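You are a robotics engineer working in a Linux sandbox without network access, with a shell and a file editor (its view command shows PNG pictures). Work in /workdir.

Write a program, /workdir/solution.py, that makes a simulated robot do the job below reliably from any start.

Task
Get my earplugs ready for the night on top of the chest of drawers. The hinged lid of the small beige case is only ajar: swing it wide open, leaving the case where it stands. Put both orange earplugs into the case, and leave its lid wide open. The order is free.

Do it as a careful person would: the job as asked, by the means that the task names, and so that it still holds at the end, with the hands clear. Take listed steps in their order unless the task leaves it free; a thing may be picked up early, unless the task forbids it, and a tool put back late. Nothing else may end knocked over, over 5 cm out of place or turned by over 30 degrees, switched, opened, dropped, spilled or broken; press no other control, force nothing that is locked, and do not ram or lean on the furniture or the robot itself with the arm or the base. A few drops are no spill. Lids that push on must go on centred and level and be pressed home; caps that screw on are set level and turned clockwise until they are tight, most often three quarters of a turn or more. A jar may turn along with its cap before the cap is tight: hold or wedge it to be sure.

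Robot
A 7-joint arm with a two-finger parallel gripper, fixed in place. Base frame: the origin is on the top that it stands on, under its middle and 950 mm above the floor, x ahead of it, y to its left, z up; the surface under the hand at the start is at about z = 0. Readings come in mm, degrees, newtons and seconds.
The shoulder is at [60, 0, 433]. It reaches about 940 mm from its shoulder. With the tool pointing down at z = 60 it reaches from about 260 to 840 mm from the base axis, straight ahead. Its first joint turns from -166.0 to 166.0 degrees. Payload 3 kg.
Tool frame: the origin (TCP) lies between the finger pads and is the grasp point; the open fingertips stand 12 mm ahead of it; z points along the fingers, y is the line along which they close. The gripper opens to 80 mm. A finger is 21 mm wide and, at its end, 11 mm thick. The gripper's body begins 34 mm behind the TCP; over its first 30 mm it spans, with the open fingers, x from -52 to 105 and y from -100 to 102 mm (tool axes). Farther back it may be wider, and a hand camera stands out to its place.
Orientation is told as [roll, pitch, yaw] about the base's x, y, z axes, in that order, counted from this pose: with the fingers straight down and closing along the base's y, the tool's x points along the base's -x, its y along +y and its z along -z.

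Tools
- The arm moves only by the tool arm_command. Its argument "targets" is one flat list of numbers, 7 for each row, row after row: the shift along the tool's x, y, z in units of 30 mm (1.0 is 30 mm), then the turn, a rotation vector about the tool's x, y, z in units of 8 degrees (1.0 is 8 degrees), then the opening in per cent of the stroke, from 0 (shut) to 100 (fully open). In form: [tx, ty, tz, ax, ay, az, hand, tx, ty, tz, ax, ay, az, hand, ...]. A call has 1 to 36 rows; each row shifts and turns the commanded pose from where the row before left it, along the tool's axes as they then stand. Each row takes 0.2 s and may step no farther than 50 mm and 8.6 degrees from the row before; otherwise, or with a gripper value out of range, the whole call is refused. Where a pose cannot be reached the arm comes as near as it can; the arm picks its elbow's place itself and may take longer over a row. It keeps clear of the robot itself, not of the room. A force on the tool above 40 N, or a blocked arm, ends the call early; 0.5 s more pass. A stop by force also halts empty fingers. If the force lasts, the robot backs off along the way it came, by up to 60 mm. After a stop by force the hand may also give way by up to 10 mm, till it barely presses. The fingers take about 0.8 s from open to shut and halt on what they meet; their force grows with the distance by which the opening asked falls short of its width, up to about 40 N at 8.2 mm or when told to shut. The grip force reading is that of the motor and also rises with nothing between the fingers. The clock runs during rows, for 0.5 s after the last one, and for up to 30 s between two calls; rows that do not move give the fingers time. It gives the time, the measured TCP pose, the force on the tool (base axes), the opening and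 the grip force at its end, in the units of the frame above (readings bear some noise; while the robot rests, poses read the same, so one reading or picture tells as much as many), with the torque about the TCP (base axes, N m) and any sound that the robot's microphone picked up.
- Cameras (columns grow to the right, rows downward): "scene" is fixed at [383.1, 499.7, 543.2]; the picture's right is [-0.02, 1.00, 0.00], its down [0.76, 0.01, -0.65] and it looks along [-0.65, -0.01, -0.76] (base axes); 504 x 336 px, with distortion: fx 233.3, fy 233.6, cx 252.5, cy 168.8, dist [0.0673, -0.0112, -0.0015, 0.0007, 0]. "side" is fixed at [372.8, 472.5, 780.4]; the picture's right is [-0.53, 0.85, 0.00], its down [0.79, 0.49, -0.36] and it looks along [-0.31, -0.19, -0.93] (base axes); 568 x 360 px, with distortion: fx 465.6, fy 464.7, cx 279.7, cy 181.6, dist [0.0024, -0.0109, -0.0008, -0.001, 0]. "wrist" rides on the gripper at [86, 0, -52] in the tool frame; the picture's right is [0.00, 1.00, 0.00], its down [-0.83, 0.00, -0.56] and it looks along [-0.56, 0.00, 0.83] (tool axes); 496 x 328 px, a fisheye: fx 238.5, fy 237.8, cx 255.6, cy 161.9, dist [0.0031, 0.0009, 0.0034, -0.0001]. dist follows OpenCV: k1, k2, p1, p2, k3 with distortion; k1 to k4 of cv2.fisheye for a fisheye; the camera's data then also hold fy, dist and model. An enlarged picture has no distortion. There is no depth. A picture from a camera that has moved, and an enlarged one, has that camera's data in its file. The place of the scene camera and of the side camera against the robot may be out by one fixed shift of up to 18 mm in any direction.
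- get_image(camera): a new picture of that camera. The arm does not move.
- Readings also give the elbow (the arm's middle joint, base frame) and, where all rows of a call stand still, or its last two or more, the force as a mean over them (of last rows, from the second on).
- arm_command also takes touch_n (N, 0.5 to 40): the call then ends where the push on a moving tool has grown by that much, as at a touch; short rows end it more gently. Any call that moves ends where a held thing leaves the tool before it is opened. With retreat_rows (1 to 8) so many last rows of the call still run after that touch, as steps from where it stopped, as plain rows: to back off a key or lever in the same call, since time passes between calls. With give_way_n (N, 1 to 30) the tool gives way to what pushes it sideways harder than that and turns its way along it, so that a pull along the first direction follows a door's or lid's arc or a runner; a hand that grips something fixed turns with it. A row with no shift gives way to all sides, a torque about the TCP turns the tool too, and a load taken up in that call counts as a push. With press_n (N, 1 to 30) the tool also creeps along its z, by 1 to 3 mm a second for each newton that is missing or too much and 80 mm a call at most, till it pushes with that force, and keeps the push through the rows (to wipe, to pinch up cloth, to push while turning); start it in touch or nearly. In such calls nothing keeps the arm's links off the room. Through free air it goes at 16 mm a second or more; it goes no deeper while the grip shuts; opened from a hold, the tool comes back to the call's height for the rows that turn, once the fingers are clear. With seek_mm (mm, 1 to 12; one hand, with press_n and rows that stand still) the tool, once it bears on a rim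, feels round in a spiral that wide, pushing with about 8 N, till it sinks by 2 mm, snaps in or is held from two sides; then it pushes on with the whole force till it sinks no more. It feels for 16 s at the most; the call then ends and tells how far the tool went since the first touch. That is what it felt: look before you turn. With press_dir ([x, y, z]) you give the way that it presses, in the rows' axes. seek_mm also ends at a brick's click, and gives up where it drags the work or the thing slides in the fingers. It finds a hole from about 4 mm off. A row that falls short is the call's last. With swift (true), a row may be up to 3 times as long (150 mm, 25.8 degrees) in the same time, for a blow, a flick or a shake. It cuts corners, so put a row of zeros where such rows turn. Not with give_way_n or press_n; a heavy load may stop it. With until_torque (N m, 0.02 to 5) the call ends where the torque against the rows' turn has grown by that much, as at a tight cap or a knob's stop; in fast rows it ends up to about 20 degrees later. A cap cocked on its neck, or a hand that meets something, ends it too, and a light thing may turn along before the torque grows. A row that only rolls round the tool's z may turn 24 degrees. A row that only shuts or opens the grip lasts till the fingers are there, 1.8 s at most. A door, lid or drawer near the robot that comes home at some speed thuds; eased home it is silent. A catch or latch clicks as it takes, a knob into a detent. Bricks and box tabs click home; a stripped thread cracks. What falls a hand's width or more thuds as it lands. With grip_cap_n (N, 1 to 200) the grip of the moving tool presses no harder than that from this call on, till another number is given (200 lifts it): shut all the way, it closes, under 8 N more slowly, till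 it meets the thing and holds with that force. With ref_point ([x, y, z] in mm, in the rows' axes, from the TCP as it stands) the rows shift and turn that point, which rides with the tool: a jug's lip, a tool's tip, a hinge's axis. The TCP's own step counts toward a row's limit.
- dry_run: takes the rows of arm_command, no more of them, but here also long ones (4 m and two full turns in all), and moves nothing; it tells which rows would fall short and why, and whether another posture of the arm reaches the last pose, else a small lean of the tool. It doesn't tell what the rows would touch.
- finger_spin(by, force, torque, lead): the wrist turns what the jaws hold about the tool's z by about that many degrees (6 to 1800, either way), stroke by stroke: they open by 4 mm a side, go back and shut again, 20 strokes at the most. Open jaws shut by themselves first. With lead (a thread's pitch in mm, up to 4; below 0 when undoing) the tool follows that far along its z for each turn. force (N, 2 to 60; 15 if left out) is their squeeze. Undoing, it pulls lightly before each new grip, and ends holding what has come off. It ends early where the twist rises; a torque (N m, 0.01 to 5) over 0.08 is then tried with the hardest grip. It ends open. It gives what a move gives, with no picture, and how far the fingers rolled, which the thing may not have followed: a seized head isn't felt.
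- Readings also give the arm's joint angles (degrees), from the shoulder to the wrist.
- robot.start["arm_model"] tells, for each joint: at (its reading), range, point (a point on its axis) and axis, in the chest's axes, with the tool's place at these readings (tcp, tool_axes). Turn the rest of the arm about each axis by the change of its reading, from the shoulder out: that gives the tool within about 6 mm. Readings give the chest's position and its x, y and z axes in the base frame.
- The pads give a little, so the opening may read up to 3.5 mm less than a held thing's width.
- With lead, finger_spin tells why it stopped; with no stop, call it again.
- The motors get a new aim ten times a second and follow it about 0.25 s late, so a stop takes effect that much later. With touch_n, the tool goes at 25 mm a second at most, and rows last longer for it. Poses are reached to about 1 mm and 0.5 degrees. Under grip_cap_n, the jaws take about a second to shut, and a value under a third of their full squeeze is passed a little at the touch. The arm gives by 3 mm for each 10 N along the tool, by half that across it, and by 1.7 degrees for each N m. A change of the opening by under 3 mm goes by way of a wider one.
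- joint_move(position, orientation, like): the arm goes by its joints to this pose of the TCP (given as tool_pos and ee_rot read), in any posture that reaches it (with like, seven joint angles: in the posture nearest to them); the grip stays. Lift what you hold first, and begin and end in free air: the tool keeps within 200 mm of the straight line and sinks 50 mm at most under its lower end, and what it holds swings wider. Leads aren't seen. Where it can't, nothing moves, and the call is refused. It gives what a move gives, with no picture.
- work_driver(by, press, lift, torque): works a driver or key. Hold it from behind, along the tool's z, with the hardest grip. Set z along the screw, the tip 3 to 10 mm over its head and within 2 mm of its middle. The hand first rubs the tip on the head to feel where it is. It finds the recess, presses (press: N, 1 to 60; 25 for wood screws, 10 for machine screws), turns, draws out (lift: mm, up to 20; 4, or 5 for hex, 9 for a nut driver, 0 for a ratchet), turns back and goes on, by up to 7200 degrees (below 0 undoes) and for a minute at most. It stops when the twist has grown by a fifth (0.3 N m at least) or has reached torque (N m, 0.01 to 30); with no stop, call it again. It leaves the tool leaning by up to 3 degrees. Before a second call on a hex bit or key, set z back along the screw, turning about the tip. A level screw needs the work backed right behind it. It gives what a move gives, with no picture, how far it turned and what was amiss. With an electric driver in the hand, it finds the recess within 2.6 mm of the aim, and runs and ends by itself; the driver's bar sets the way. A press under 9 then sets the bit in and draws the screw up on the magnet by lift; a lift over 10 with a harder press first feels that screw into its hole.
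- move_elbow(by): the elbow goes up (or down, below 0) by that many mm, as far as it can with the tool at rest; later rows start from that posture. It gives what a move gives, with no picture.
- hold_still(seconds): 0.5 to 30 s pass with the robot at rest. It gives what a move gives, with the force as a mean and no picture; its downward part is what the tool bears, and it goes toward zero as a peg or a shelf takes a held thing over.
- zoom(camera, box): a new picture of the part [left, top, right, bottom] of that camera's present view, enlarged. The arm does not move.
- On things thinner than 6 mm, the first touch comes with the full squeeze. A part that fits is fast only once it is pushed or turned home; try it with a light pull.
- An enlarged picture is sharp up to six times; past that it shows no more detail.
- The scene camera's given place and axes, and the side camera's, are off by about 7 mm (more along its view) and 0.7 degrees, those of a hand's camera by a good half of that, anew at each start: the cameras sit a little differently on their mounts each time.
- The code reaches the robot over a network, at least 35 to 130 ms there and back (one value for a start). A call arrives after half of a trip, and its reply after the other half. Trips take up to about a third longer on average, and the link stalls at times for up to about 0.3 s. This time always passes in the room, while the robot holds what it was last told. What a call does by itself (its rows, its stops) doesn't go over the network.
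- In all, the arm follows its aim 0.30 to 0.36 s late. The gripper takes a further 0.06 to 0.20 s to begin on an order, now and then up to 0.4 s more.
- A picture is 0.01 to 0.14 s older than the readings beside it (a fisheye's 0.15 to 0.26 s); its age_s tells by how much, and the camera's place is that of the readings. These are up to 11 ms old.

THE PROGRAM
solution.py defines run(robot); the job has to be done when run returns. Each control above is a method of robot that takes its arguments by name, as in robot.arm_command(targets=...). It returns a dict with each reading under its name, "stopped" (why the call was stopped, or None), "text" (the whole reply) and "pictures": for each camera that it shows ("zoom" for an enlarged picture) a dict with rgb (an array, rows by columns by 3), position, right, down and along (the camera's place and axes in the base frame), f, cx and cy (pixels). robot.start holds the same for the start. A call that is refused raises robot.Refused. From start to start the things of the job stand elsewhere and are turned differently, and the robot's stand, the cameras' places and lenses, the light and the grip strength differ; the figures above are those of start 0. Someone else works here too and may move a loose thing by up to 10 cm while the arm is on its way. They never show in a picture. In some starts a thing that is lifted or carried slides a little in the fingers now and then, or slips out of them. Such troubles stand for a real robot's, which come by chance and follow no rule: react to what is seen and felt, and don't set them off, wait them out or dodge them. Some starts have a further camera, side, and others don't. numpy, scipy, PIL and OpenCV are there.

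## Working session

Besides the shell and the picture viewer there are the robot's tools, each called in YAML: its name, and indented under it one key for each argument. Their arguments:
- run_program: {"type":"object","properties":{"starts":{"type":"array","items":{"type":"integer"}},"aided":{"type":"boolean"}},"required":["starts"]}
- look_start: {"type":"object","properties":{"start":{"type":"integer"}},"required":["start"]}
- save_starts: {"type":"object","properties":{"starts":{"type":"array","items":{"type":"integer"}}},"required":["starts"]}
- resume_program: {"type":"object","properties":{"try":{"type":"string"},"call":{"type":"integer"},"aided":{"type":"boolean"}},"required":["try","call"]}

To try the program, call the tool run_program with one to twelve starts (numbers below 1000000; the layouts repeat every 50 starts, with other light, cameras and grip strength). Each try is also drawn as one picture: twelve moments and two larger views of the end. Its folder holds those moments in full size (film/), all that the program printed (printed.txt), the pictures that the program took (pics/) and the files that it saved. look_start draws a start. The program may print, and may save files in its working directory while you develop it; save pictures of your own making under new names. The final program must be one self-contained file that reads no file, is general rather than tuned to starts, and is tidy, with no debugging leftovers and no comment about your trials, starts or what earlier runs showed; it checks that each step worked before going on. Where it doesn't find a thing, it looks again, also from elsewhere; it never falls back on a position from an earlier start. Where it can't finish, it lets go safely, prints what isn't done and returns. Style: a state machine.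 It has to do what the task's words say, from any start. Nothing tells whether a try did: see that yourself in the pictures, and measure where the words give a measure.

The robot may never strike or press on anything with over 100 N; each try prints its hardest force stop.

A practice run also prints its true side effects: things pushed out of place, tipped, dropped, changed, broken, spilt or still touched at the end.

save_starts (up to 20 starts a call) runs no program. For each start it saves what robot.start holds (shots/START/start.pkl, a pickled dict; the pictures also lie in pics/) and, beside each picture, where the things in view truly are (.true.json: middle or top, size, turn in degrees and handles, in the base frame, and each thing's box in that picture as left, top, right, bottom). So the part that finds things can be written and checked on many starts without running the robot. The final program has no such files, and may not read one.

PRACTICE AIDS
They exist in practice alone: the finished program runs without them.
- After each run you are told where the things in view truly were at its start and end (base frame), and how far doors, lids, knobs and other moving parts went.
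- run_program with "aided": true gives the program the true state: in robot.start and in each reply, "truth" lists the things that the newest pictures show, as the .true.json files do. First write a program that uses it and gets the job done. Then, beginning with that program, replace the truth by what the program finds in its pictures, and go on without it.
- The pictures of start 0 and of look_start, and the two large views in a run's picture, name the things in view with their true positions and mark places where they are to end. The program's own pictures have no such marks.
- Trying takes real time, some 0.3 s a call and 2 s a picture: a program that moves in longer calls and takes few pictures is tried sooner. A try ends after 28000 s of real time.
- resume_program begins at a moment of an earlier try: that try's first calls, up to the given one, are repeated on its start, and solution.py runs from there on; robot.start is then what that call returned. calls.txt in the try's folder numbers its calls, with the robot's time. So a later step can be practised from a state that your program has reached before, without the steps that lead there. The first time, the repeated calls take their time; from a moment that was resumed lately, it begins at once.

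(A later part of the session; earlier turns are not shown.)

```bash
cd /workdir; cat src/00_head.py src/10_kin.py src/20_cam.py src/22_calib.py
```

```text
"""Open the earplug case on the chest of drawers and put both earplugs into it.

The job is a state machine (class Job). It rests on three parts:
  Sight    finds the chest, the wall, the case and the plugs, and calibrates the wrist camera;
  Planner  chooses hand poses and arm postures that keep clear of the wall and the things;
  Arm      drives the robot along the planned poses.
Lengths are in mm, angles in radians unless they pass through rad().
"""
from dataclasses import dataclass, replace
from itertools import combinations, product

import cv2
import numpy as np
from scipy.optimize import least_squares
from scipy.spatial.transform import Rotation

rad = np.radians
UP = np.array([0.0, 0.0, 1.0])
DOWN_POSE = np.diag([-1.0, 1.0, -1.0])   # tool axes at roll = pitch = yaw = 0
TIP = 12.0                               # fingertips ahead of the TCP
STROKE = 80.0
REACH = 780.0                            # from the base axis, with the fingers down
CAMERA_PLACE = np.array([86.0, 0.0, -52.0])
CAMERA_TILT = rad(34)                    # of its view from the fingers' direction

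CHEST_LENGTH, CHEST_DEPTH = 790.0, 450.0
WALL_GAP = 10.0                          # between the chest's back edge and the wall

# The case's frame: x along the hinge, y toward the hinge, z up from the top it stands on.
TRAY = np.array([26.2, 20.4, 15.3])      # half length, half width, height
CAVITY = np.array([20.6, 15.3])          # half length, half width
HINGE = np.array([0.0, 21.0, 15.0])
TRAY_BOX = np.array([[0, 0, TRAY[2] / 2], [*TRAY[:2], TRAY[2] / 2]])      # boxes are (centre, half size)
LID_BOX = np.array([[0, -21.1, 3.5], [26.8, 20.7, 3.0]])                  # from the hinge, turning with the lid
TAB_BOX = np.array([[0, -42.5, -2.0], [6.0, 1.0, 5.5]])                   # the latch at the lid's free edge
LID_STOP = rad(115)
PLUG_LENGTH, PLUG_RADIUS = 24.0, 4.0
PLUG_AREA = 120.0                        # of its outline from the side
SPOT = 0.4                               # spacing of the grids on which plugs are measured
HOVER = 58.0                             # above a pick or a drop, for the last look


class Trouble(Exception):
    """A step cannot be done; the message says why."""


# ---------------------------------------------------------------- geometry

def turn(axis, angle):
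    return Rotation.from_rotvec(np.asarray(axis, float) * np.asarray(angle)[..., None]).as_matrix()


def heading(angle):
    return np.stack([np.cos(angle), np.sin(angle), np.zeros_like(angle)], -1)


def wrap(angle):
    return (angle + np.pi) % (2 * np.pi) - np.pi


def norm(v):
    return np.linalg.norm(v, axis=-1)


def tool_axes(yaw, lean=0.0, toward=0.0):
    """Fingers down at this yaw, then the wrist leant by `lean` toward the bearing `toward`."""
    return turn(heading(toward + np.pi / 2), lean) @ turn(UP, yaw) @ DOWN_POSE


def grid(*axes):
    return np.stack(np.meshgrid(*axes, indexing="ij"), -1).reshape(-1, len(axes)).astype(float)


def in_batches(function, count, size=500):
    """Call a function on runs of indices and join the arrays that it gives."""
    parts = [function(k) for k in np.array_split(np.arange(count), 1 + count // size)]
    return [np.concatenate(arrays) for arrays in zip(*parts)]


def box_distance(points, centre, half, radius=0.0):
    """Signed distance from points to a box with rounded edges."""
    d = np.abs(points - centre) - half + radius
    return norm(np.maximum(d, 0)) + np.minimum(d.max(-1), 0) - radius


@dataclass
class Pose:
    """The TCP and the tool's axes, or arrays of them: paths, and batches of paths."""
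    p: np.ndarray
    R: np.ndarray

    @classmethod
    def of(cls, reading):
        R = Rotation.from_euler("xyz", reading["ee_rot"], degrees=True).as_matrix() @ DOWN_POSE
        return cls(np.array(reading["tool_pos"], float), R)

    def __getitem__(self, index):
        return Pose(self.p[index], self.R[index])

    def __len__(self):
        return len(self.p)

    def moved(self, shift):
        return Pose(self.p + shift, self.R)

    def backed(self, distance):
        return self.moved(-distance * self.R[:, 2])

    def gap_to(self, other):
        return norm(other.p - self.p), Rotation.from_matrix(self.R.T @ other.R).magnitude()

    def steps_to(self, other, step, angle):
        """Evenly spaced poses up to and including `other`."""
        rotvec = Rotation.from_matrix(self.R.T @ other.R).as_rotvec()
        count = max(1, int(np.ceil(max(norm(other.p - self.p) / step, norm(rotvec) / angle))))
        return [Pose(self.p + (other.p - self.p) * k / count, self.R @ turn(rotvec, k / count))
                for k in range(1, count + 1)]


def stack(poses):
    return Pose(np.array([pose.p for pose in poses]), np.array([pose.R for pose in poses]))


def shifted_paths(R, places):
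    """A batch of paths along which each hand keeps its orientation."""
    return Pose(np.stack(places, 1), np.repeat(R[:, None], len(places), 1))


def subdivide(start, way, step, angle):
    poses = [start]
    for pose in way:
        poses += poses[-1].steps_to(pose, step, angle)
    return poses[1:]


@dataclass
class Chest:
    """The chest's top: the middle of its back edge and the bearing from there into the wall."""
    back: np.ndarray
    bearing: float

    @property
    def height(self):
        return self.back[2]

    def point(self, along, out, up=0.0):
        """The point `along` the back edge from its middle and `out` from the wall's side."""
        along, out = np.asarray(along, float)[..., None], np.asarray(out, float)[..., None]
        return self.back + along * heading(self.bearing - np.pi / 2) - out * heading(self.bearing) + up * UP

    def along(self, points):
        return (points - self.back) @ heading(self.bearing - np.pi / 2)

    def out(self, points):
        return (self.back - points) @ heading(self.bearing)


# ---------------------------------------------------------------- the robot's shape

# Boxes around the hand, in the tool frame: (centre, half size).
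HAND_BOXES = np.array([
    [[0, 1, -81], [29.5, 100, 47]],      # body
    [[-37, 0, -75], [15, 25, 30]],       # block opposite the camera
    [[88, 0, -69], [19, 16, 23]],        # camera
    [[48, 0, -85], [28, 8, 37]],         # camera stalk
    [[48, 48, -138], [33, 33, 30]],      # grip on the last link
    [[0, 1.5, -79], [55.5, 107, 56]],    # the body's rounded middle
    [[0, 0, -185], [48, 48, 110]],       # wrist
], float)
HAND_ROUNDING = np.array([0, 0, 0, 0, 26, 55, 46], float)
# Boxes around one finger; y counts outward from the pad.
FINGER_BOXES = np.array([
    [[0, 5.5, 8], [10.5, 5.5, 4]],
    [[0, 6.5, -1], [10.5, 6.5, 5]],
    [[0, 10, -10], [10.5, 10, 4]],
    [[0, 13.5, -24], [10.5, 13.5, 10]],
], float)
# Balls around the links: joint, shift along an axis (index, mm) twice, radius.
LINK_BALLS = np.array([
    (2, 2, -110, 2, 0, 68), (2, 2, -20, 2, 0, 68), (3, 3, 55, 3, 0, 72), (3, 3, -55, 3, 0, 72),
    (4, 4, -290, 5, 0, 66), (4, 4, -200, 5, 25, 66), (4, 4, -110, 5, 75, 52), (4, 4, 0, 5, 80, 60),
    (4, 4, 0, 5, 0, 62), (6, 6, -155, 6, 0, 54), (6, 6, -90, 6, 0, 54),
])
STAND = np.array([[-17, 45, 50], [188, 175, 50]], float)
POSTS = np.array([[60, 0, 85, 480], [-150, 168, 50, 1100]], float)   # x, y, radius, top
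CORNERS = grid([-1, 1], [-1, 1], [-1, 1])


def finger_boxes(opening):
    left = FINGER_BOXES.copy()
    left[:, 0, 1] += opening / 2
    right = left.copy()
    right[:, 0, 1] *= -1
    return np.concatenate([left, right])


def corners_of(boxes):
    return (boxes[:, None, 0] + boxes[:, None, 1] * CORNERS).reshape(-1, 3)


def surface_dots(box, spacing):
    unit = grid(*(np.linspace(-1, 1, 1 + int(np.ceil(2 * half / spacing))) for half in box[1]))
    return box[0] + box[1] * unit[np.abs(unit).max(1) > 0.999]


class Kinematics:
    """The arm's joints. Every method takes a batch of postures (rows of seven angles)."""

    def __init__(self, start):
        model, origin = start["arm_model"], np.array(start["chest position"])
        self.zero = rad(model["at"])
        self.low, self.high = rad(model["range"]).T
        self.points = np.array(model["point"]) + origin
        self.axes = np.array(model["axis"]) / norm(np.array(model["axis"]))[:, None]
        self.skews = np.cross(np.eye(3), self.axes[:, None])
        self.tcp = np.array(model["tcp"]) + origin
        self.tool = Rotation.from_matrix(np.array(model["tool_axes"]).T).as_matrix()

    def forward(self, q):
        """The TCP, the tool's axes, and a point and the axis of each joint."""
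        R, t = np.tile(np.eye(3), (len(q), 1, 1)), np.zeros((len(q), 3))
        points, axes = [], []
        for point, axis, skew, angle in zip(self.points, self.axes, self.skews, (q - self.zero).T):
            points.append(R @ point + t)
            axes.append(R @ axis)
            angle = angle[:, None, None]
            R = R @ (np.eye(3) + np.sin(angle) * skew + (1 - np.cos(angle)) * (skew @ skew))
            t = points[-1] - R @ point
        return R @ self.tcp + t, R @ self.tool, np.stack(points, 1), np.stack(axes, 1)

    def tool_poses(self, q):
        return Pose(*self.forward(q)[:2])

    def solve(self, q, poses, rounds):
        """Go from q to the poses by the least joint motion, as the arm does. Gives q and the miss."""
        for k in range(rounds + 1):
            tcp, tool, points, axes = self.forward(q)
            miss = np.hstack([(poses.p - tcp) / 1000, Rotation.from_matrix(poses.R @ tool.transpose(0, 2, 1)).as_rotvec()])
            if k == rounds:
                return q, 1000 * norm(miss[:, :3]) + 200 * norm(miss[:, 3:])
            Jt = np.concatenate([np.cross(axes, tcp[:, None] - points) / 1000, axes], 2)
            dq = (Jt @ np.linalg.solve(Jt.transpose(0, 2, 1) @ Jt + 1e-4 * np.eye(6), miss[..., None]))[..., 0]
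            q = np.clip(q + dq / np.maximum(1, np.abs(dq).max(1, keepdims=True) / 0.35), self.low, self.high)

    def joint_room(self, q):
        return np.minimum(q - self.low, self.high - q).min(1)

    def link_balls(self, q):
        _, _, points, axes = self.forward(q)
        joint, a, da, b, db, radius = LINK_BALLS.T
        return points[:, joint] + axes[:, a] * da[:, None] + axes[:, b] * db[:, None], radius

    def outline_balls(self, q):
        """Balls that cover the whole robot in one posture, to mask it in pictures."""
        tcp, tool, points, _ = self.forward(q[None])
        links, radii = self.link_balls(q[None])
        hand = tcp + np.vstack([grid([0], [-70, 0, 70], [-15, -80]), [[85, 0, -65]]]) @ tool[0].T
        trunk = np.vstack([points[0, 0] + grid([0], [0], [-300, -200, -100, 0]), (points[0, 0] + points[0, 2]) / 2])
        stand = STAND[0] + grid([-130, 0, 130], [-120, 0, 120], [35])
        return (np.vstack([links[0], hand, trunk, stand]),
                np.concatenate([radii, [45] * len(hand), [95] * len(trunk), [70] * len(stand)]))


# ---------------------------------------------------------------- pictures

class View:
    """A picture with its camera. `mount` corrects the camera: shift and turn in its own axes."""

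    def __init__(self, picture, mount=None):
        self.picture = picture
        self.rgb = picture["rgb"]
        self.size = np.array(self.rgb.shape[1::-1])
        self.focal = np.array([picture["f"], picture.get("fy", picture["f"])])
        self.centre = np.array([picture["cx"], picture["cy"]]) - 0.5     # counted from the first pixel's middle
        self.fisheye = picture.get("model") == "fisheye"
        self.dist = picture.get("dist")
        self.position = np.array(picture["position"], float)
        self.axes = np.column_stack([picture["right"], picture["down"], picture["along"]])
        if mount is not None:
            self.position = self.position + self.axes @ mount[:3]
            self.axes = self.axes @ turn(mount[3:], 1)

    def project(self, points):
        c = (points - self.position) @ self.axes
        if self.fisheye:
            r = norm(c[..., :2])[..., None] + 1e-9
            theta = np.arctan2(r, c[..., 2:])
            xy = c[..., :2] / r * theta * np.polyval([*self.dist[::-1], 1], theta ** 2)
        else:
            xy = np.clip(c[..., :2] / np.maximum(c[..., 2:], 1e-3), -2, 2)
            if self.dist is not None:
                k1, k2, p1, p2, k3 = self.dist
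                r2 = (xy ** 2).sum(-1, keepdims=True)
                xy = xy * (np.polyval([k3, k2, k1, 1], r2) + 2 * (xy @ [p2, p1])[..., None]) + r2 * [p2, p1]
        return self.centre + self.focal * xy

    def rays(self, pixels):
        xy = (np.asarray(pixels, float) - self.centre) / self.focal
        if self.fisheye:
            bent = norm(xy)[..., None] + 1e-9
            theta = bent
            for _ in range(4):
                theta = bent / np.polyval([*self.dist[::-1], 1], theta ** 2)
            xy = xy / bent * np.tan(np.minimum(theta, 1.5))
        rays = xy @ self.axes[:, :2].T + self.axes[:, 2]
        return rays / norm(rays)[..., None]

    def on_plane(self, pixels, height):
        rays = self.rays(pixels)
        return self.position + rays * (height - self.position[2]) / np.minimum(rays[..., 2:], -1e-3)

    def sees(self, points, margin=3):
        pixels = self.project(points)
        offset = points - self.position
        return ((pixels > margin).all(-1) & (pixels < self.size - 1 - margin).all(-1)
                & (offset @ self.axes[:, 2] > 0.47 * norm(offset)))

    def sample(self, image, points):
        """The image's values at a two-dimensional array of points."""
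        pixels = self.project(points).astype(np.float32)
        return cv2.remap(image, pixels[..., 0], pixels[..., 1], cv2.INTER_LINEAR, borderMode=cv2.BORDER_REPLICATE)

    def mask_without(self, balls, radii):
        """1 where the picture shows something other than these balls."""
        mask = np.ones(self.rgb.shape[:2], np.float32)
        depth = (balls - self.position) @ self.axes[:, 2]
        for pixel, d, radius in zip(self.project(balls), depth, radii):
            if d > radius:
                cv2.circle(mask, tuple(int(v) for v in pixel), int(self.focal[0] * radius / d), 0, -1)
        return mask

    def mask_without_hand(self, pose, opening):
        """1 where a wrist picture shows something other than the hand."""
        mask = np.ones(self.rgb.shape[:2], np.float32)
        slices = [[[0, y, -60], [21, 15, 26]] for y in range(-90, 91, 30)]
        for centre, half in [*finger_boxes(opening), *np.array(slices, float)]:
            pixels = self.project(pose.p + (centre + (half + 3) * CORNERS) @ pose.R.T)
            cv2.fillConvexPoly(mask, cv2.convexHull(pixels.astype(np.int32)), 0)
        return mask


def colour_maps(rgb, blur=0.8):
    """Log brightness, redness (log R/G) and yellowness (log G/B): the last two hardly change in shade."""
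    logs = np.log(cv2.GaussianBlur(rgb.astype(np.float32), (0, 0), blur) + 2)
    return logs[..., 1], logs[..., 0] - logs[..., 1], logs[..., 1] - logs[..., 2]


def ramp(value, low, high):
    return np.clip((value - low) / (high - low), 0, 1)


def wood_and_wall(rgb):
    """How much each pixel looks like the oak top, and like the plain grey wall."""
    light, red, yellow = colour_maps(rgb)
    lit = ramp(light, np.log(22), np.log(35))
    wood = ramp(red + yellow, 0.22, 0.32) * ramp(red, 0.03, 0.08) * ramp(red, 0.5, 0.35) * lit
    wall = ramp(red + yellow, 0.2, 0.12) * ramp(red, 0.05, 0.01) * ramp(yellow, -0.03, 0.01) * lit
    rough = cv2.GaussianBlur(np.abs(light - cv2.GaussianBlur(light, (0, 0), 3)), (0, 0), 3)
    return wood.astype(np.float32), wall.astype(np.float32), (wall * ramp(rough, 0.02, 0.008)).astype(np.float32)


def fit_chest(views, masks, heights, indoors):
    """Place the chest's top so that the pictures show wood inside its long edges and wall behind it.

    `indoors` are points that lie on the room's side of the wall. Gives the chest and the fit's score.
    """
    cell, reach, gap = 12.0, 92, 2
    side = np.arange(-reach, reach + 1) * cell
    length, depth = round(CHEST_LENGTH / cell), round(CHEST_DEPTH / cell)
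    images = []
    for view, mask in zip(views, masks):
        wood, grey, plain = wood_and_wall(view.rgb)
        images.append(np.dstack([wood, 1 - wood, grey, plain]) * mask[..., None])
    best = (-np.inf, None)
    for height in heights:
        points = grid(side, side, [height]).reshape(len(side), len(side), 3).transpose(1, 0, 2)
        flats = [(view.sample(image, points) * view.sees(points)[..., None]).astype(np.float32)
                 for view, image in zip(views, images)]
        for bearing in rad(np.arange(0, 360, 3)):
            first = reach + int(np.max(indoors @ heading(bearing)) / cell)
            if first >= len(side) - 10:
                continue
            # Rows run into the wall, columns along it.
            basis = np.column_stack([heading(bearing - np.pi / 2)[:2], heading(bearing)[:2]])
            warp = np.column_stack([basis, reach - basis @ [reach, reach]])
            edges = area = 0
            for flat in flats:
                turned = cv2.warpAffine(flat, warp, flat.shape[:2], flags=cv2.WARP_INVERSE_MAP | cv2.INTER_LINEAR)
                wood, other, grey, plain = cv2.split(turned)
                back = np.roll(wood, gap, 0) * np.roll(grey, -gap, 0) * (0.3 + np.roll(plain, -4 * gap, 0))
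                front = np.roll(wood, -gap, 0) * np.roll(other - plain, gap, 0)
                against = np.roll(wood, -2 * gap, 0) + np.roll(plain, 2 * gap, 0)
                edges = edges + back - 0.7 * against + 0.5 * np.roll(front, depth, 0)
                area = area + wood - 0.5 * other
            score = cv2.blur(edges, (length, 3)) + 0.3 * np.roll(cv2.blur(area, (length, depth)), depth // 2, 0)
            middles = np.stack(np.meshgrid(side, side - CHEST_DEPTH / 2), -1) @ basis.T
            score[(middles[..., 0] < 0) | (norm(middles) > REACH)] = -np.inf
            score[:first] = -np.inf
            row, column = np.unravel_index(score.argmax(), score.shape)
            if score[row, column] > best[0]:
                middle = basis @ (np.array([column, row]) - reach) * cell
                best = (score[row, column], Chest(np.array([*middle, height]), wrap(bearing)))
    return best[1], best[0]


def smooth(image, mask, sigma):
    """A blur that draws only on the pixels in the mask."""
    return cv2.GaussianBlur(image * mask, (0, 0), sigma) / (cv2.GaussianBlur(mask, (0, 0), sigma) + 1e-4)


def grain_map(view, mask, points):
    """The wood's grain as this view shows it at a grid of points, and where it is seen."""
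    light, red, yellow = colour_maps(view.rgb, 0.5)
    seen = (view.sample(mask, points) * view.sees(points) > 0.99).astype(np.float32)
    wood = view.sample(wood_and_wall(view.rgb)[0], points) * seen
    flat = view.sample(light, points)
    wood = (cv2.erode(wood, np.ones((3, 3))) > 0.3).astype(np.float32)
    grain = smooth(flat, wood, 0.8) - smooth(flat, wood, 4)
    return np.clip(grain, -0.08, 0.08) * wood, wood


def match_grain(a, b, seen_a, seen_b, half, search):
    """Find patches of map a in map b. Gives their cells in both, and each match's sharpness (2 x 2)."""
    whole_a, whole_b = (cv2.blur(seen, (2 * half + 1,) * 2) > 0.85 for seen in (seen_a, seen_b))
    edge, matches = half + search, []
    for row, column in product(range(edge, a.shape[0] - edge, half), range(edge, a.shape[1] - edge, half)):
        if not (whole_a[row, column] and whole_b[row, column]):
            continue
        fit = cv2.matchTemplate(b[row - edge:row + edge + 1, column - edge:column + edge + 1],
                                a[row - half:row + half + 1, column - half:column + half + 1], cv2.TM_CCOEFF_NORMED)
        r, c = np.unravel_index(fit.argmax(), fit.shape)
        if fit[r, c] < 0.55 or min(r, c) == 0 or max(r, c) == 2 * search:
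            continue
        f = fit[r - 1:r + 2, c - 1:c + 2].astype(float)
        mixed = (f[0, 2] + f[2, 0] - f[0, 0] - f[2, 2]) / 4
        bend = np.array([[2 * f[1, 1] - f[0, 1] - f[2, 1], mixed], [mixed, 2 * f[1, 1] - f[1, 0] - f[1, 2]]])
        if np.linalg.eigvalsh(bend)[0] > 1e-3:
            shift = np.linalg.solve(bend, [(f[2, 1] - f[0, 1]) / 2, (f[1, 2] - f[1, 0]) / 2])
            matches.append(([row, column], np.array([row + r, column + c]) - search + np.clip(shift, -1, 1),
                            np.linalg.cholesky(bend / (1.1 - f[1, 1]))))
    return [np.array(part) for part in zip(*matches)]


def calibrate(pictures, masks, middle, mount):
    """Find the camera's mount and the top's height at which the pictures agree on the wood's grain.

    `middle` is a point near the middle of what they show. Gives the mount, the height and how many patches agree.
    """
    guess, spread = np.array([*mount, middle[2]]), np.array([3, 3, 3, 0.007, 0.007, 0.007])
    for cell, half, search, tolerance in ((3.5, 16, 22, 8.0), (2.0, 16, 10, 2.0), (1.3, 16, 5, 0.6), (1.3, 16, 3, 0.4)):
        side = np.arange(-400, 400, cell)
        corner = np.array([*(middle[:2] + side[0]), guess[6]])
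        points = (grid(side - side[0], side - side[0], [0]) + corner).reshape(len(side), len(side), 3)
        views = [View(picture, guess[:6]) for picture in pictures]
        maps = [grain_map(view, mask, points) for view, mask in zip(views, masks)]
        pairs = []
        for i, j in combinations(range(len(views)), 2):
            found = match_grain(maps[i][0], maps[j][0], maps[i][1], maps[j][1], half, search)
            if found:
                here, there = (corner + cell * np.pad(cells, ((0, 0), (0, 1))) for cells in found[:2])
                pairs.append((i, j, views[i].project(here), views[j].project(there), found[2]))
        if not pairs:
            return mount, middle[2], 0

        def gaps(x):
            cameras, rows = [View(picture, x[:6]) for picture in pictures], []
            for i, j, a, b, sharpness in pairs:
                gap = (cameras[i].on_plane(a, x[6]) - cameras[j].on_plane(b, x[6]))[:, None, :2]
                rows.append((gap @ sharpness)[:, 0] * 600 / (cameras[i].position[2] + cameras[j].position[2] - 2 * x[6]))
            return np.vstack(rows)

        if cell > 3:
            heights = guess[6] + np.arange(-100, 101, 5)
            guess[6] = max(heights, key=lambda z: np.exp(-(norm(gaps([*guess[:6], z])) / tolerance) ** 2).sum())
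        guess = least_squares(lambda x: np.append(gaps(x) / tolerance, 0.7 * x[:6] / spread), guess,
                              loss="cauchy", x_scale=[*spread, 3]).x
    return guess[:6], guess[6], int((norm(gaps(guess)) < tolerance).sum())


def blend(views, masks, images, points):
    """What each view's image holds at a grid of points (views, rows, columns), and whether it sees them."""
    seen = np.array([(view.sample(mask, points) > 0.99) & view.sees(points) for view, mask in zip(views, masks)])
    return np.array([view.sample(image, points) for view, image in zip(views, images)]), seen


def refine_chest(views, masks, chest):
    """Fit the long edges of the top, whose height is known, to the pictures. Gives the chest and the edge's contrast."""
    woods = [wood_and_wall(view.rgb)[0] for view in views]
    along = np.arange(-330, 331, 6.0)
    for turns, span in ((np.arange(-14, 14.1, 1), 110), (np.arange(-1, 1.01, 0.125), 12)):
        fits, out = [], np.arange(-span - 4, span + 4.1, 1.0)
        for trial in (replace(chest, bearing=chest.bearing + angle) for angle in rad(turns)):
            steps = []
            for edge in (0, CHEST_DEPTH):
                wood, seen = blend(views, masks, woods, trial.point(along[None], edge + out[:, None]))
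                steps.append(((wood[:, 8:] - wood[:, :-8]) * seen[:, 8:] * seen[:, :-8]).mean((0, 2)))
            score = np.convolve(steps[0] - 0.5 * cv2.erode(steps[1], np.ones(7)).ravel(), np.ones(7) / 7, "same")
            fits.append((score.max(), replace(trial, back=trial.point(0, out[4 + score.argmax()]))))
        contrast, chest = max(fits, key=lambda fit: fit[0])
    return chest, contrast
```

```bash
cd /workdir; cat src/24_case.py src/26_plug.py src/28_search.py src/50_arm.py src/60_sight.py
```

```text
# ---------------------------------------------------------------- the case

@dataclass
class Case:
    place: np.ndarray     # the middle of its underside
    yaw: float
    lid: float

    @property
    def axes(self):
        return turn(UP, self.yaw)

    @property
    def lid_axes(self):
        return self.axes @ turn([-1, 0, 0], self.lid)

    @property
    def hinge(self):
        return self.place + self.axes @ HINGE

    def to_tray(self, points):
        return (points - self.place) @ self.axes

    def to_lid(self, points):
        return (points - self.hinge) @ self.lid_axes

    def lid_dots(self):
        return self.hinge + np.vstack([surface_dots(LID_BOX, 6), surface_dots(TAB_BOX, 4)]) @ self.lid_axes.T

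    def dots(self):
        """Points on its surface, in and around the tray and on the lid."""
        rim = CASE_EDGES[CASE_EDGES[:, 0] == 0]
        tray = rim[:, 2:5] + rim[:, 1:2] * (rim[:, 5:8] + rim[:, 8:]) * 0.8
        return np.vstack([self.place + tray @ self.axes.T, self.lid_dots()])

    def distance(self, points):
        """From points to the case, whose tray counts as solid."""
        on_lid = self.to_lid(points)
        return np.min([box_distance(self.to_tray(points), *TRAY_BOX, 3), box_distance(on_lid, *LID_BOX, 2),
                       box_distance(on_lid, *TAB_BOX)], 0)

    def hides(self, points, eye):
        """Whether the lid, or for points outside it the tray, stands between the points and the eye."""
        in_tray, on_lid = self.to_tray(points), self.to_lid(points)
        outside = (np.abs(in_tray[..., :2]) > TRAY[:2]).any(-1)
        return ray_meets(on_lid, self.to_lid(eye) - on_lid, LID_BOX) | outside & ray_meets(in_tray, self.to_tray(eye) - in_tray, TRAY_BOX)

    def shift_from(self, other):
        """How far its corners lie from those of the other estimate."""
        return norm(self.place - other.place) + 30 * abs(wrap(self.yaw - other.yaw))


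def outline(on_lid, centre, half, corner, rounding, up, inward=False):
    """Points along one edge of a rounded slab: on the lid?, rounding, place, and the two faces' normals."""
    rows = []
    for k in range(4):
        normal, side = heading(k * np.pi / 2), heading((k + 1) * np.pi / 2)
        deep, wide = half[k % 2] - corner, half[1 - k % 2] - corner
        count = max(1, round(wide / 2.5))
        spots = [(normal * deep + side * wide * (2 * n + 1 - count) / count, normal) for n in range(count)]
        spots.append((normal * deep + side * wide, heading((k + 0.5) * np.pi / 2)))
        rows += [[on_lid, rounding, *(centre + spot + out * (corner - rounding) - up * rounding * UP),
                  *(-out if inward else out), *(up * UP)] for spot, out in spots]
    return np.array(rows)


CASE_EDGES = np.vstack([
    outline(0, np.zeros(3), TRAY, 7, 5.5, -1),
    outline(0, TRAY[2] * UP, TRAY, 7, 3, 1),
    outline(0, TRAY[2] * UP, CAVITY, 4, 0, 1, inward=True),
    outline(1, LID_BOX[0] - LID_BOX[1] * UP, LID_BOX[1], 3, 2.2, -1),
    outline(1, LID_BOX[0] + LID_BOX[1] * UP, LID_BOX[1], 3, 1.9, 1),
])


def ray_meets(origin, direction, box):
    """Whether rays pass through a box ahead of their origins."""
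    near = (box[0] - origin) / (direction + 1e-9)
    span = (box[1] - 0.7) / np.abs(direction + 1e-9)
    return (near + span).min(-1) > np.maximum((near - span).max(-1), 0)


def case_edges(guesses, height, eye):
    """The edges of cases (x, y, yaw, lid) that `eye` sees: points, directions across them, weights, on the outline?"""
    x, y, yaw, lid = guesses.T
    tray = Rotation.from_rotvec(yaw[:, None] * UP)
    frames = [tray.as_matrix(), (tray * Rotation.from_rotvec(lid[:, None] * [-1, 0, 0])).as_matrix()]
    place = np.column_stack([x, y, np.full(len(x), height)])
    origins = [place, place + frames[0] @ HINGE]
    eyes = [np.einsum("ni,nij->nj", eye - origin, frame)[:, None] for origin, frame in zip(origins, frames)]
    parts = []
    for part, other, box in ((0, 1, LID_BOX), (1, 0, TRAY_BOX)):
        edges = CASE_EDGES[CASE_EDGES[:, 0] == part]
        rounding, spot, side, face = edges[:, 1:2], edges[:, 2:5], edges[:, 5:8], edges[:, 8:]
        sight = eyes[part] - spot
        a, b = ((sight * normal).sum(-1, keepdims=True) for normal in (side, face))
        across = (b * side - a * face) * np.sign(b) / np.hypot(a, b)
        back = frames[part].transpose(0, 2, 1)
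        points = (spot + rounding * across) @ back + origins[part][:, None]
        local = (points - origins[other][:, None]) @ frames[other]
        seen = np.where(rounding > 0, a * b < 0, b > 0)[..., 0] & ~ray_meets(local, eyes[other] - local, box)
        outer = (rounding[:, 0] > 0) & ~ray_meets(local, local - eyes[other], box)
        parts.append((points, across @ back, seen * np.hypot(a, b)[..., 0] / norm(sight), outer))
    return [np.concatenate(pair, 1) for pair in zip(*parts)]


def edge_support(views, images, guesses, height, blur):
    """How well the pictures bear out the edges of each guess, from about -1 (not at all) to 1."""
    total = 0
    for view, image in zip(views, images):
        points, across, weight, outer = case_edges(guesses, height, view.position)
        inside, outside = (view.sample(image, points + side * blur * across) for side in (-1, 1))
        light, red, yellow, _ = np.moveaxis(outside - inside, -1, 0)
        # The top is browner than the case; other things behind it merely differ.
        tint = np.hypot(red, yellow) * np.where(red + yellow > 0, 1, 0.5)
        strength = np.where(outer, np.hypot(tint / 0.05, light / 0.25), np.abs(light) / 0.15)
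        weight = weight * inside[..., 3] * view.sees(points)
        total = total + (weight * (strength - 0.8) / (strength + 0.8)).sum(1)
    return total / (35 * len(views))


def fit_case(views, masks, guesses, height, steps):
    """Improve on the best guesses (x, y, yaw, lid) by ever smaller random steps (mm). Gives a case and its support."""
    random = np.random.default_rng(0)
    for step in steps:
        blur = max(0.4, 0.7 * step)
        images = []
        for view, mask in zip(views, masks):
            scale = view.focal[0] / norm(view.position - [*guesses[0, :2], height])
            images.append(np.dstack([*colour_maps(view.rgb, max(0.5, 0.7 * blur * scale)), mask]))
            blur = max(blur, 0.8 / scale)
        for _ in range(2):
            support = np.concatenate([edge_support(views, images, part, height, blur)
                                      for part in np.array_split(guesses, 1 + len(guesses) // 1000)])
            guesses, kept = guesses[np.argsort(-support)], []
            while len(guesses) and len(kept) < (12 if step > 1 else 4):
                kept.append(guesses[0])
                guesses = guesses[norm((guesses - guesses[0]) * [1, 1, 25, 25]) > 2.5 * step]
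            moves = random.normal(size=(len(kept), 40, 4)) * step / [1, 1, 25, 25] * (np.arange(40) > 0)[:, None]
            guesses = (np.array(kept)[:, None] + moves).reshape(-1, 4)
            guesses[:, 3] = np.clip(guesses[:, 3], 0, LID_STOP + 0.1)
    x, y, yaw, lid = guesses[0]
    return Case(np.array([x, y, height]), wrap(yaw), lid), support.max()


# ---------------------------------------------------------------- the plugs

@dataclass
class Plug:
    place: np.ndarray     # its middle
    axis: np.ndarray
    length: float         # of the orange patch that shows it


def orange(view):
    """How much each pixel looks like a plug: far redder than the wood."""
    light, red, yellow = colour_maps(view.rgb, 0.5 if view.fisheye else 1.0)
    wood = wood_and_wall(view.rgb)[0] > 0.5
    usual = np.median(red[wood]) if wood.mean() > 0.05 else 0.17
    return (ramp(red - usual, 0.1, 0.4) * ramp(yellow, 0.1, 0.25) * ramp(light, 2.0, 2.5)).astype(np.float32)


def orange_spots(view, mask, frame, reach):
    """A grid of points on the frame's x-y plane, in that frame, and whether each shows as orange."""
    side = np.arange(-reach, reach, SPOT)
    local = grid(side, side, [0]).reshape(len(side), len(side), 3)
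    points = frame.p + local @ frame.R.T
    return local, view.sample(orange(view) * mask, points) * view.sees(points) > 0.5


def patches(points, shown):
    """The orange patches on such a grid, as plugs."""
    count, labels = cv2.connectedComponents(cv2.dilate(shown.astype(np.uint8), np.ones((5, 5))))
    plugs = []
    for spots in (points[(labels == k) & shown] for k in range(1, count)):
        if len(spots) * SPOT ** 2 > 25:
            centre = spots.mean(0)
            axis = np.linalg.svd(spots - centre, full_matrices=False)[2][0]
            low, high = np.percentile((spots - centre) @ axis, [0.5, 99.5])
            plugs.append(Plug(centre + axis * (low + high) / 2, axis, high - low))
    return plugs


def plugs_around(view, mask, middle, reach):
    """The plugs within `reach` of a point, taken to lie at its height; the nearest first."""
    local, shown = orange_spots(view, mask, Pose(middle, np.eye(3)), reach)
    return sorted(patches(middle + local, shown), key=lambda plug: norm(plug.place - middle))


def gripped(plug, pose):
    """The plug in the frame of the tool that closes on it here: the pads centre it and square it up."""
    place, axis = (plug.place - pose.p) @ pose.R, plug.axis @ pose.R
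    axis = axis * ([1, 0, 1] if abs(axis[1]) < 0.7 else [0, 1, 0])
    return replace(plug, place=place * [1, 0, 1], axis=axis / norm(axis))


def plug_in_hand(view, pose, held):
    """The held plug where the picture shows it, if it has slid along the pads."""
    lengthwise = abs(held.axis[0]) > 0.5
    way = held.axis * np.sign(held.axis[0]) if lengthwise else np.array([1.0, 0, 0])
    along = np.arange(-28, 32, SPOT)
    local = held.place + along[:, None, None] * way + grid([0], np.linspace(-3, 3, 7), [0])
    blurred = cv2.GaussianBlur(view.rgb.astype(np.float32), (0, 0), 1.5)
    red, green, _ = cv2.split(view.sample(blurred, pose.p + local @ pose.R.T))
    shown = ((red > 1.55 * green + 3).sum(1) > 1).astype(np.uint8)       # holds in the deep shade between the pads
    runs = cv2.connectedComponentsWithStats(cv2.morphologyEx(shown[None], cv2.MORPH_CLOSE, np.ones((1, 9))))[2][1:]
    # Another plug may show behind either end, so the end that has moved least tells the slide.
    far, near = (-PLUG_LENGTH / 2, PLUG_LENGTH / 2 + 3) if lengthwise else (-2 * PLUG_RADIUS, 2 * PLUG_RADIUS - 1)
    slides = [slide for first, _, count, *_ in runs if count * SPOT > 8
              for slide in (along[first] - far, along[first + count - 1] - near) if abs(slide) < 12]
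    return replace(held, place=held.place + way * min(slides, key=abs, default=0))


def in_tray(view, mask, case):
    """Points on the plugs that lie in the case's tray, and how many plugs' worth of orange they are."""
    middle = case.place + 7 * UP
    local, shown = orange_spots(view, mask, Pose(middle, case.axes), 30)
    points = middle + local[shown] @ case.axes.T
    at_rim = case.to_tray(view.on_plane(view.project(points), case.place[2] + TRAY[2]))
    points = points[(np.abs(local[shown][:, :2]) < CAVITY + 1).all(1) & (np.abs(at_rim[:, :2]) < CAVITY + 3).all(1)]
    sight = view.position - middle
    return points, len(points) * SPOT ** 2 * sight[2] / norm(sight) / PLUG_AREA


# ---------------------------------------------------------------- searching the top

def against_wood(view, mask):
    """Brightness, redness and yellowness, each less that of the wood in the same picture."""
    maps = np.dstack(colour_maps(view.rgb))
    wood = wood_and_wall(view.rgb)[0] * mask > 0.5
    return maps - np.median(maps[wood] if wood.any() else maps.reshape(-1, 3), 0)


def top_map(views, masks, images, chest, up, cell):
    """The mean of the views' images on a grid of points over the top, where the arm can reach. Gives both."""
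    points = chest.point(np.arange(-600, 600, cell)[None], np.arange(0, CHEST_DEPTH, cell)[:, None], up)
    values, seen = blend(views, masks, images, points)
    reached = (norm(points[..., :2]) < REACH) & (box_distance(points, *STAND) > 40)
    return ((values * seen).sum(0) / np.maximum(seen.sum(0), min(2, len(views))) * reached).astype(np.float32), points


def peaks(image, points, least, apart, most):
    image, found = image.copy(), []
    while len(found) < most and image.max() > least:
        found.append(points.reshape(-1, 3)[image.argmax()])
        image[norm(points - found[-1]) < apart] = 0
    return found


def case_spots(views, masks, chest):
    """Places of pale patches as large as the case with wood around them, likeliest first."""
    tints = [cv2.split(against_wood(view, mask)) for view, mask in zip(views, masks)]
    woods = [ramp(red + yellow, -0.16, -0.08) for _, red, yellow in tints]
    pales = [(1 - wood) * ramp(red, -0.185, -0.15) * ramp(light, -0.9, -0.6) for wood, (light, red, _) in zip(woods, tints)]
    pale, points = top_map(views, masks, pales, chest, 15, 3)
    around = cv2.GaussianBlur(top_map(views, masks, woods, chest, 0, 3)[0], (0, 0), 16)
    return peaks(cv2.GaussianBlur(pale, (0, 0), 5, borderType=cv2.BORDER_CONSTANT) * around, points, 0.1, 45, 4)


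def plug_spots(views, masks, chest):
    """Places of small orange patches, likeliest first."""
    red, points = top_map(views, masks, [orange(view) for view in views], chest, PLUG_RADIUS, 1.5)
    return peaks(cv2.GaussianBlur(red, (0, 0), 2) - cv2.GaussianBlur(red, (0, 0), 10), points, 0.1, 22, 4)


def clutter_dots(views, masks, chest):
    """Points in small dark things that stand on the top."""
    images = []
    for view, mask in zip(views, masks):
        light, red, yellow = cv2.split(against_wood(view, mask))
        images.append(ramp(light, -0.4, -0.7) * ramp(red + yellow, -0.15, -0.3))
    dark, points = top_map(views, masks, images, chest, 14, 3)
    _, labels, stats, _ = cv2.connectedComponentsWithStats(cv2.erode((dark > 0.55).astype(np.uint8), np.ones((4, 4))))
    solid = cv2.dilate((stats[labels, cv2.CC_STAT_AREA] < 500).astype(np.uint8), np.ones((6, 6)))
    spots = points[::2, ::2][solid[::2, ::2] > 0]
    return np.vstack([spots, spots + 14 * UP])


def case_guesses(spots, lids):
    """Cases (x, y, yaw, lid) at any yaw around each spot."""
    around = grid([-5, 0, 5], [-5, 0, 5], rad(np.arange(0, 360, 15)), lids)
    around[:, :2] -= 14 * (1 - np.cos(around[:, 3:])) * np.column_stack([-np.sin(around[:, 2]), np.cos(around[:, 2])])
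    return np.vstack([around + [*spot[:2], 0, 0] for spot in spots])


# ---------------------------------------------------------------- driving the arm

class Arm:
    """Sends poses to the robot and keeps track of the commanded pose."""

    def __init__(self, robot):
        self.robot = robot
        self.reading = robot.start
        self.aim = Pose.of(robot.start)
        self.opening = STROKE

    @property
    def pose(self):
        return Pose.of(self.reading)

    @property
    def joints(self):
        return rad(self.reading["joint angles"])

    def note(self, reading, aim):
        """Keep the reading. True if the arm got to its aim."""
        self.reading = reading
        shift, angle = aim.gap_to(self.pose)
        arrived = not reading["stopped"] and shift < 5 and angle < rad(3)
        self.aim = aim if arrived else self.pose
        return arrived

    def go(self, way, step=25.0, angle=rad(6), settle=2, **options):
        """Go along straight lines through the poses. True if the last one was reached."""
        poses = subdivide(self.aim, way, step, angle)
        poses += [poses[-1]] * settle
        while poses:
            chunk, poses = poses[:36], poses[36:]
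            targets = []
            for a, b in zip([self.aim] + chunk, chunk):
                targets += [*((b.p - a.p) @ a.R / 30), *(Rotation.from_matrix(a.R.T @ b.R).as_rotvec() / rad(8)),
                            100 * self.opening / STROKE]
            reading = self.robot.arm_command(targets=[float(v) for v in targets], **options)
            if poses and not reading["stopped"]:
                self.reading, self.aim = reading, chunk[-1]
            elif not self.note(reading, chunk[-1]):
                return False
        return True

    def grip(self, opening, wait=2, **options):
        """Set the fingers. Gives the opening that they reach."""
        self.opening = opening
        self.go([self.aim], settle=wait, **options)
        return self.reading["opening"]

    def swing(self, pose, posture):
        """Move by the joints to this pose, in this posture. True if it was reached."""
        angles = Rotation.from_matrix(pose.R @ DOWN_POSE).as_euler("xyz", degrees=True)
        try:
            reading = self.robot.joint_move(position=pose.p.tolist(), orientation=angles.tolist(),
                                            like=np.degrees(posture).tolist())
        except self.robot.Refused:
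            return False
        return self.note(reading, pose)

    def rest(self, seconds=0.5):
        self.reading = self.robot.hold_still(seconds=seconds)


# ---------------------------------------------------------------- looking

class Sight:
    """Takes pictures with the wrist camera. Each comes as a view and the mask of what is not the hand."""

    def __init__(self, robot, arm):
        self.robot, self.arm = robot, arm
        self.mount = np.zeros(6)

    def start_views(self, kinematics):
        views = {camera: View(picture) for camera, picture in self.robot.start["pictures"].items()}
        masks = [view.mask_without_hand(self.arm.pose, STROKE) if camera == "wrist"
                 else view.mask_without(*kinematics.outline_balls(self.arm.joints)) for camera, view in views.items()]
        return list(views.values()), masks

    def shot(self, picture):
        view = View(picture, self.mount)
        return view, view.mask_without_hand(self.arm.pose, self.arm.reading["opening"])

    def wide(self):
        self.arm.rest()
        return self.shot(self.robot.get_image(camera="wrist")["pictures"]["wrist"])

    def close(self, target, radius):
        """An enlarged picture of what lies within `radius` of the target."""
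        self.arm.rest()
        camera, first, now = View(self.robot.start["pictures"]["wrist"], self.mount), Pose.of(self.robot.start), self.arm.pose
        target = first.p + first.R @ now.R.T @ (target - now.p)       # as it would lie before the first picture
        half = int(np.clip(camera.focal[0] * radius / norm(target - camera.position), 42, camera.size[1] / 2 - 1))
        middle = np.clip(camera.project(target), half, camera.size - half).astype(int)
        box = [*(middle - half).tolist(), *(middle + half).tolist()]
        return self.shot(self.robot.zoom(camera="wrist", box=box)["pictures"]["zoom"])


def find_case(views, masks, chest):
    """The case in several wide views, or None."""
    for spot in case_spots(views, masks, chest):
        seen = [k for k, view in enumerate(views) if view.sees(spot) and view.sample(masks[k], spot[None, None])[0, 0] > 0.9]
        seen = sorted(seen, key=lambda k: norm(views[k].position - spot))[:3]
        if seen:
            case, support = fit_case([views[k] for k in seen], [masks[k] for k in seen],
                                     case_guesses([spot], rad([25, 65, 110])), chest.height, (3, 1.5, 0.8))
            if support > 0.1:
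                return case
    return None


def refit_case(shots, case, lids):
    """The case in close views, near where it was thought to be and with its lid near one of these angles, or None."""
    steps = np.arange(-10, 11, 5)
    guesses = grid(steps, steps, rad(np.arange(-30, 31, 15)), lids) + [*case.place[:2], case.yaw, 0]
    found, support = fit_case(*zip(*shots), guesses, case.place[2], (3, 2, 1.2, 0.7, 0.4, 0.2))
    return found if support > 0.1 else None
```

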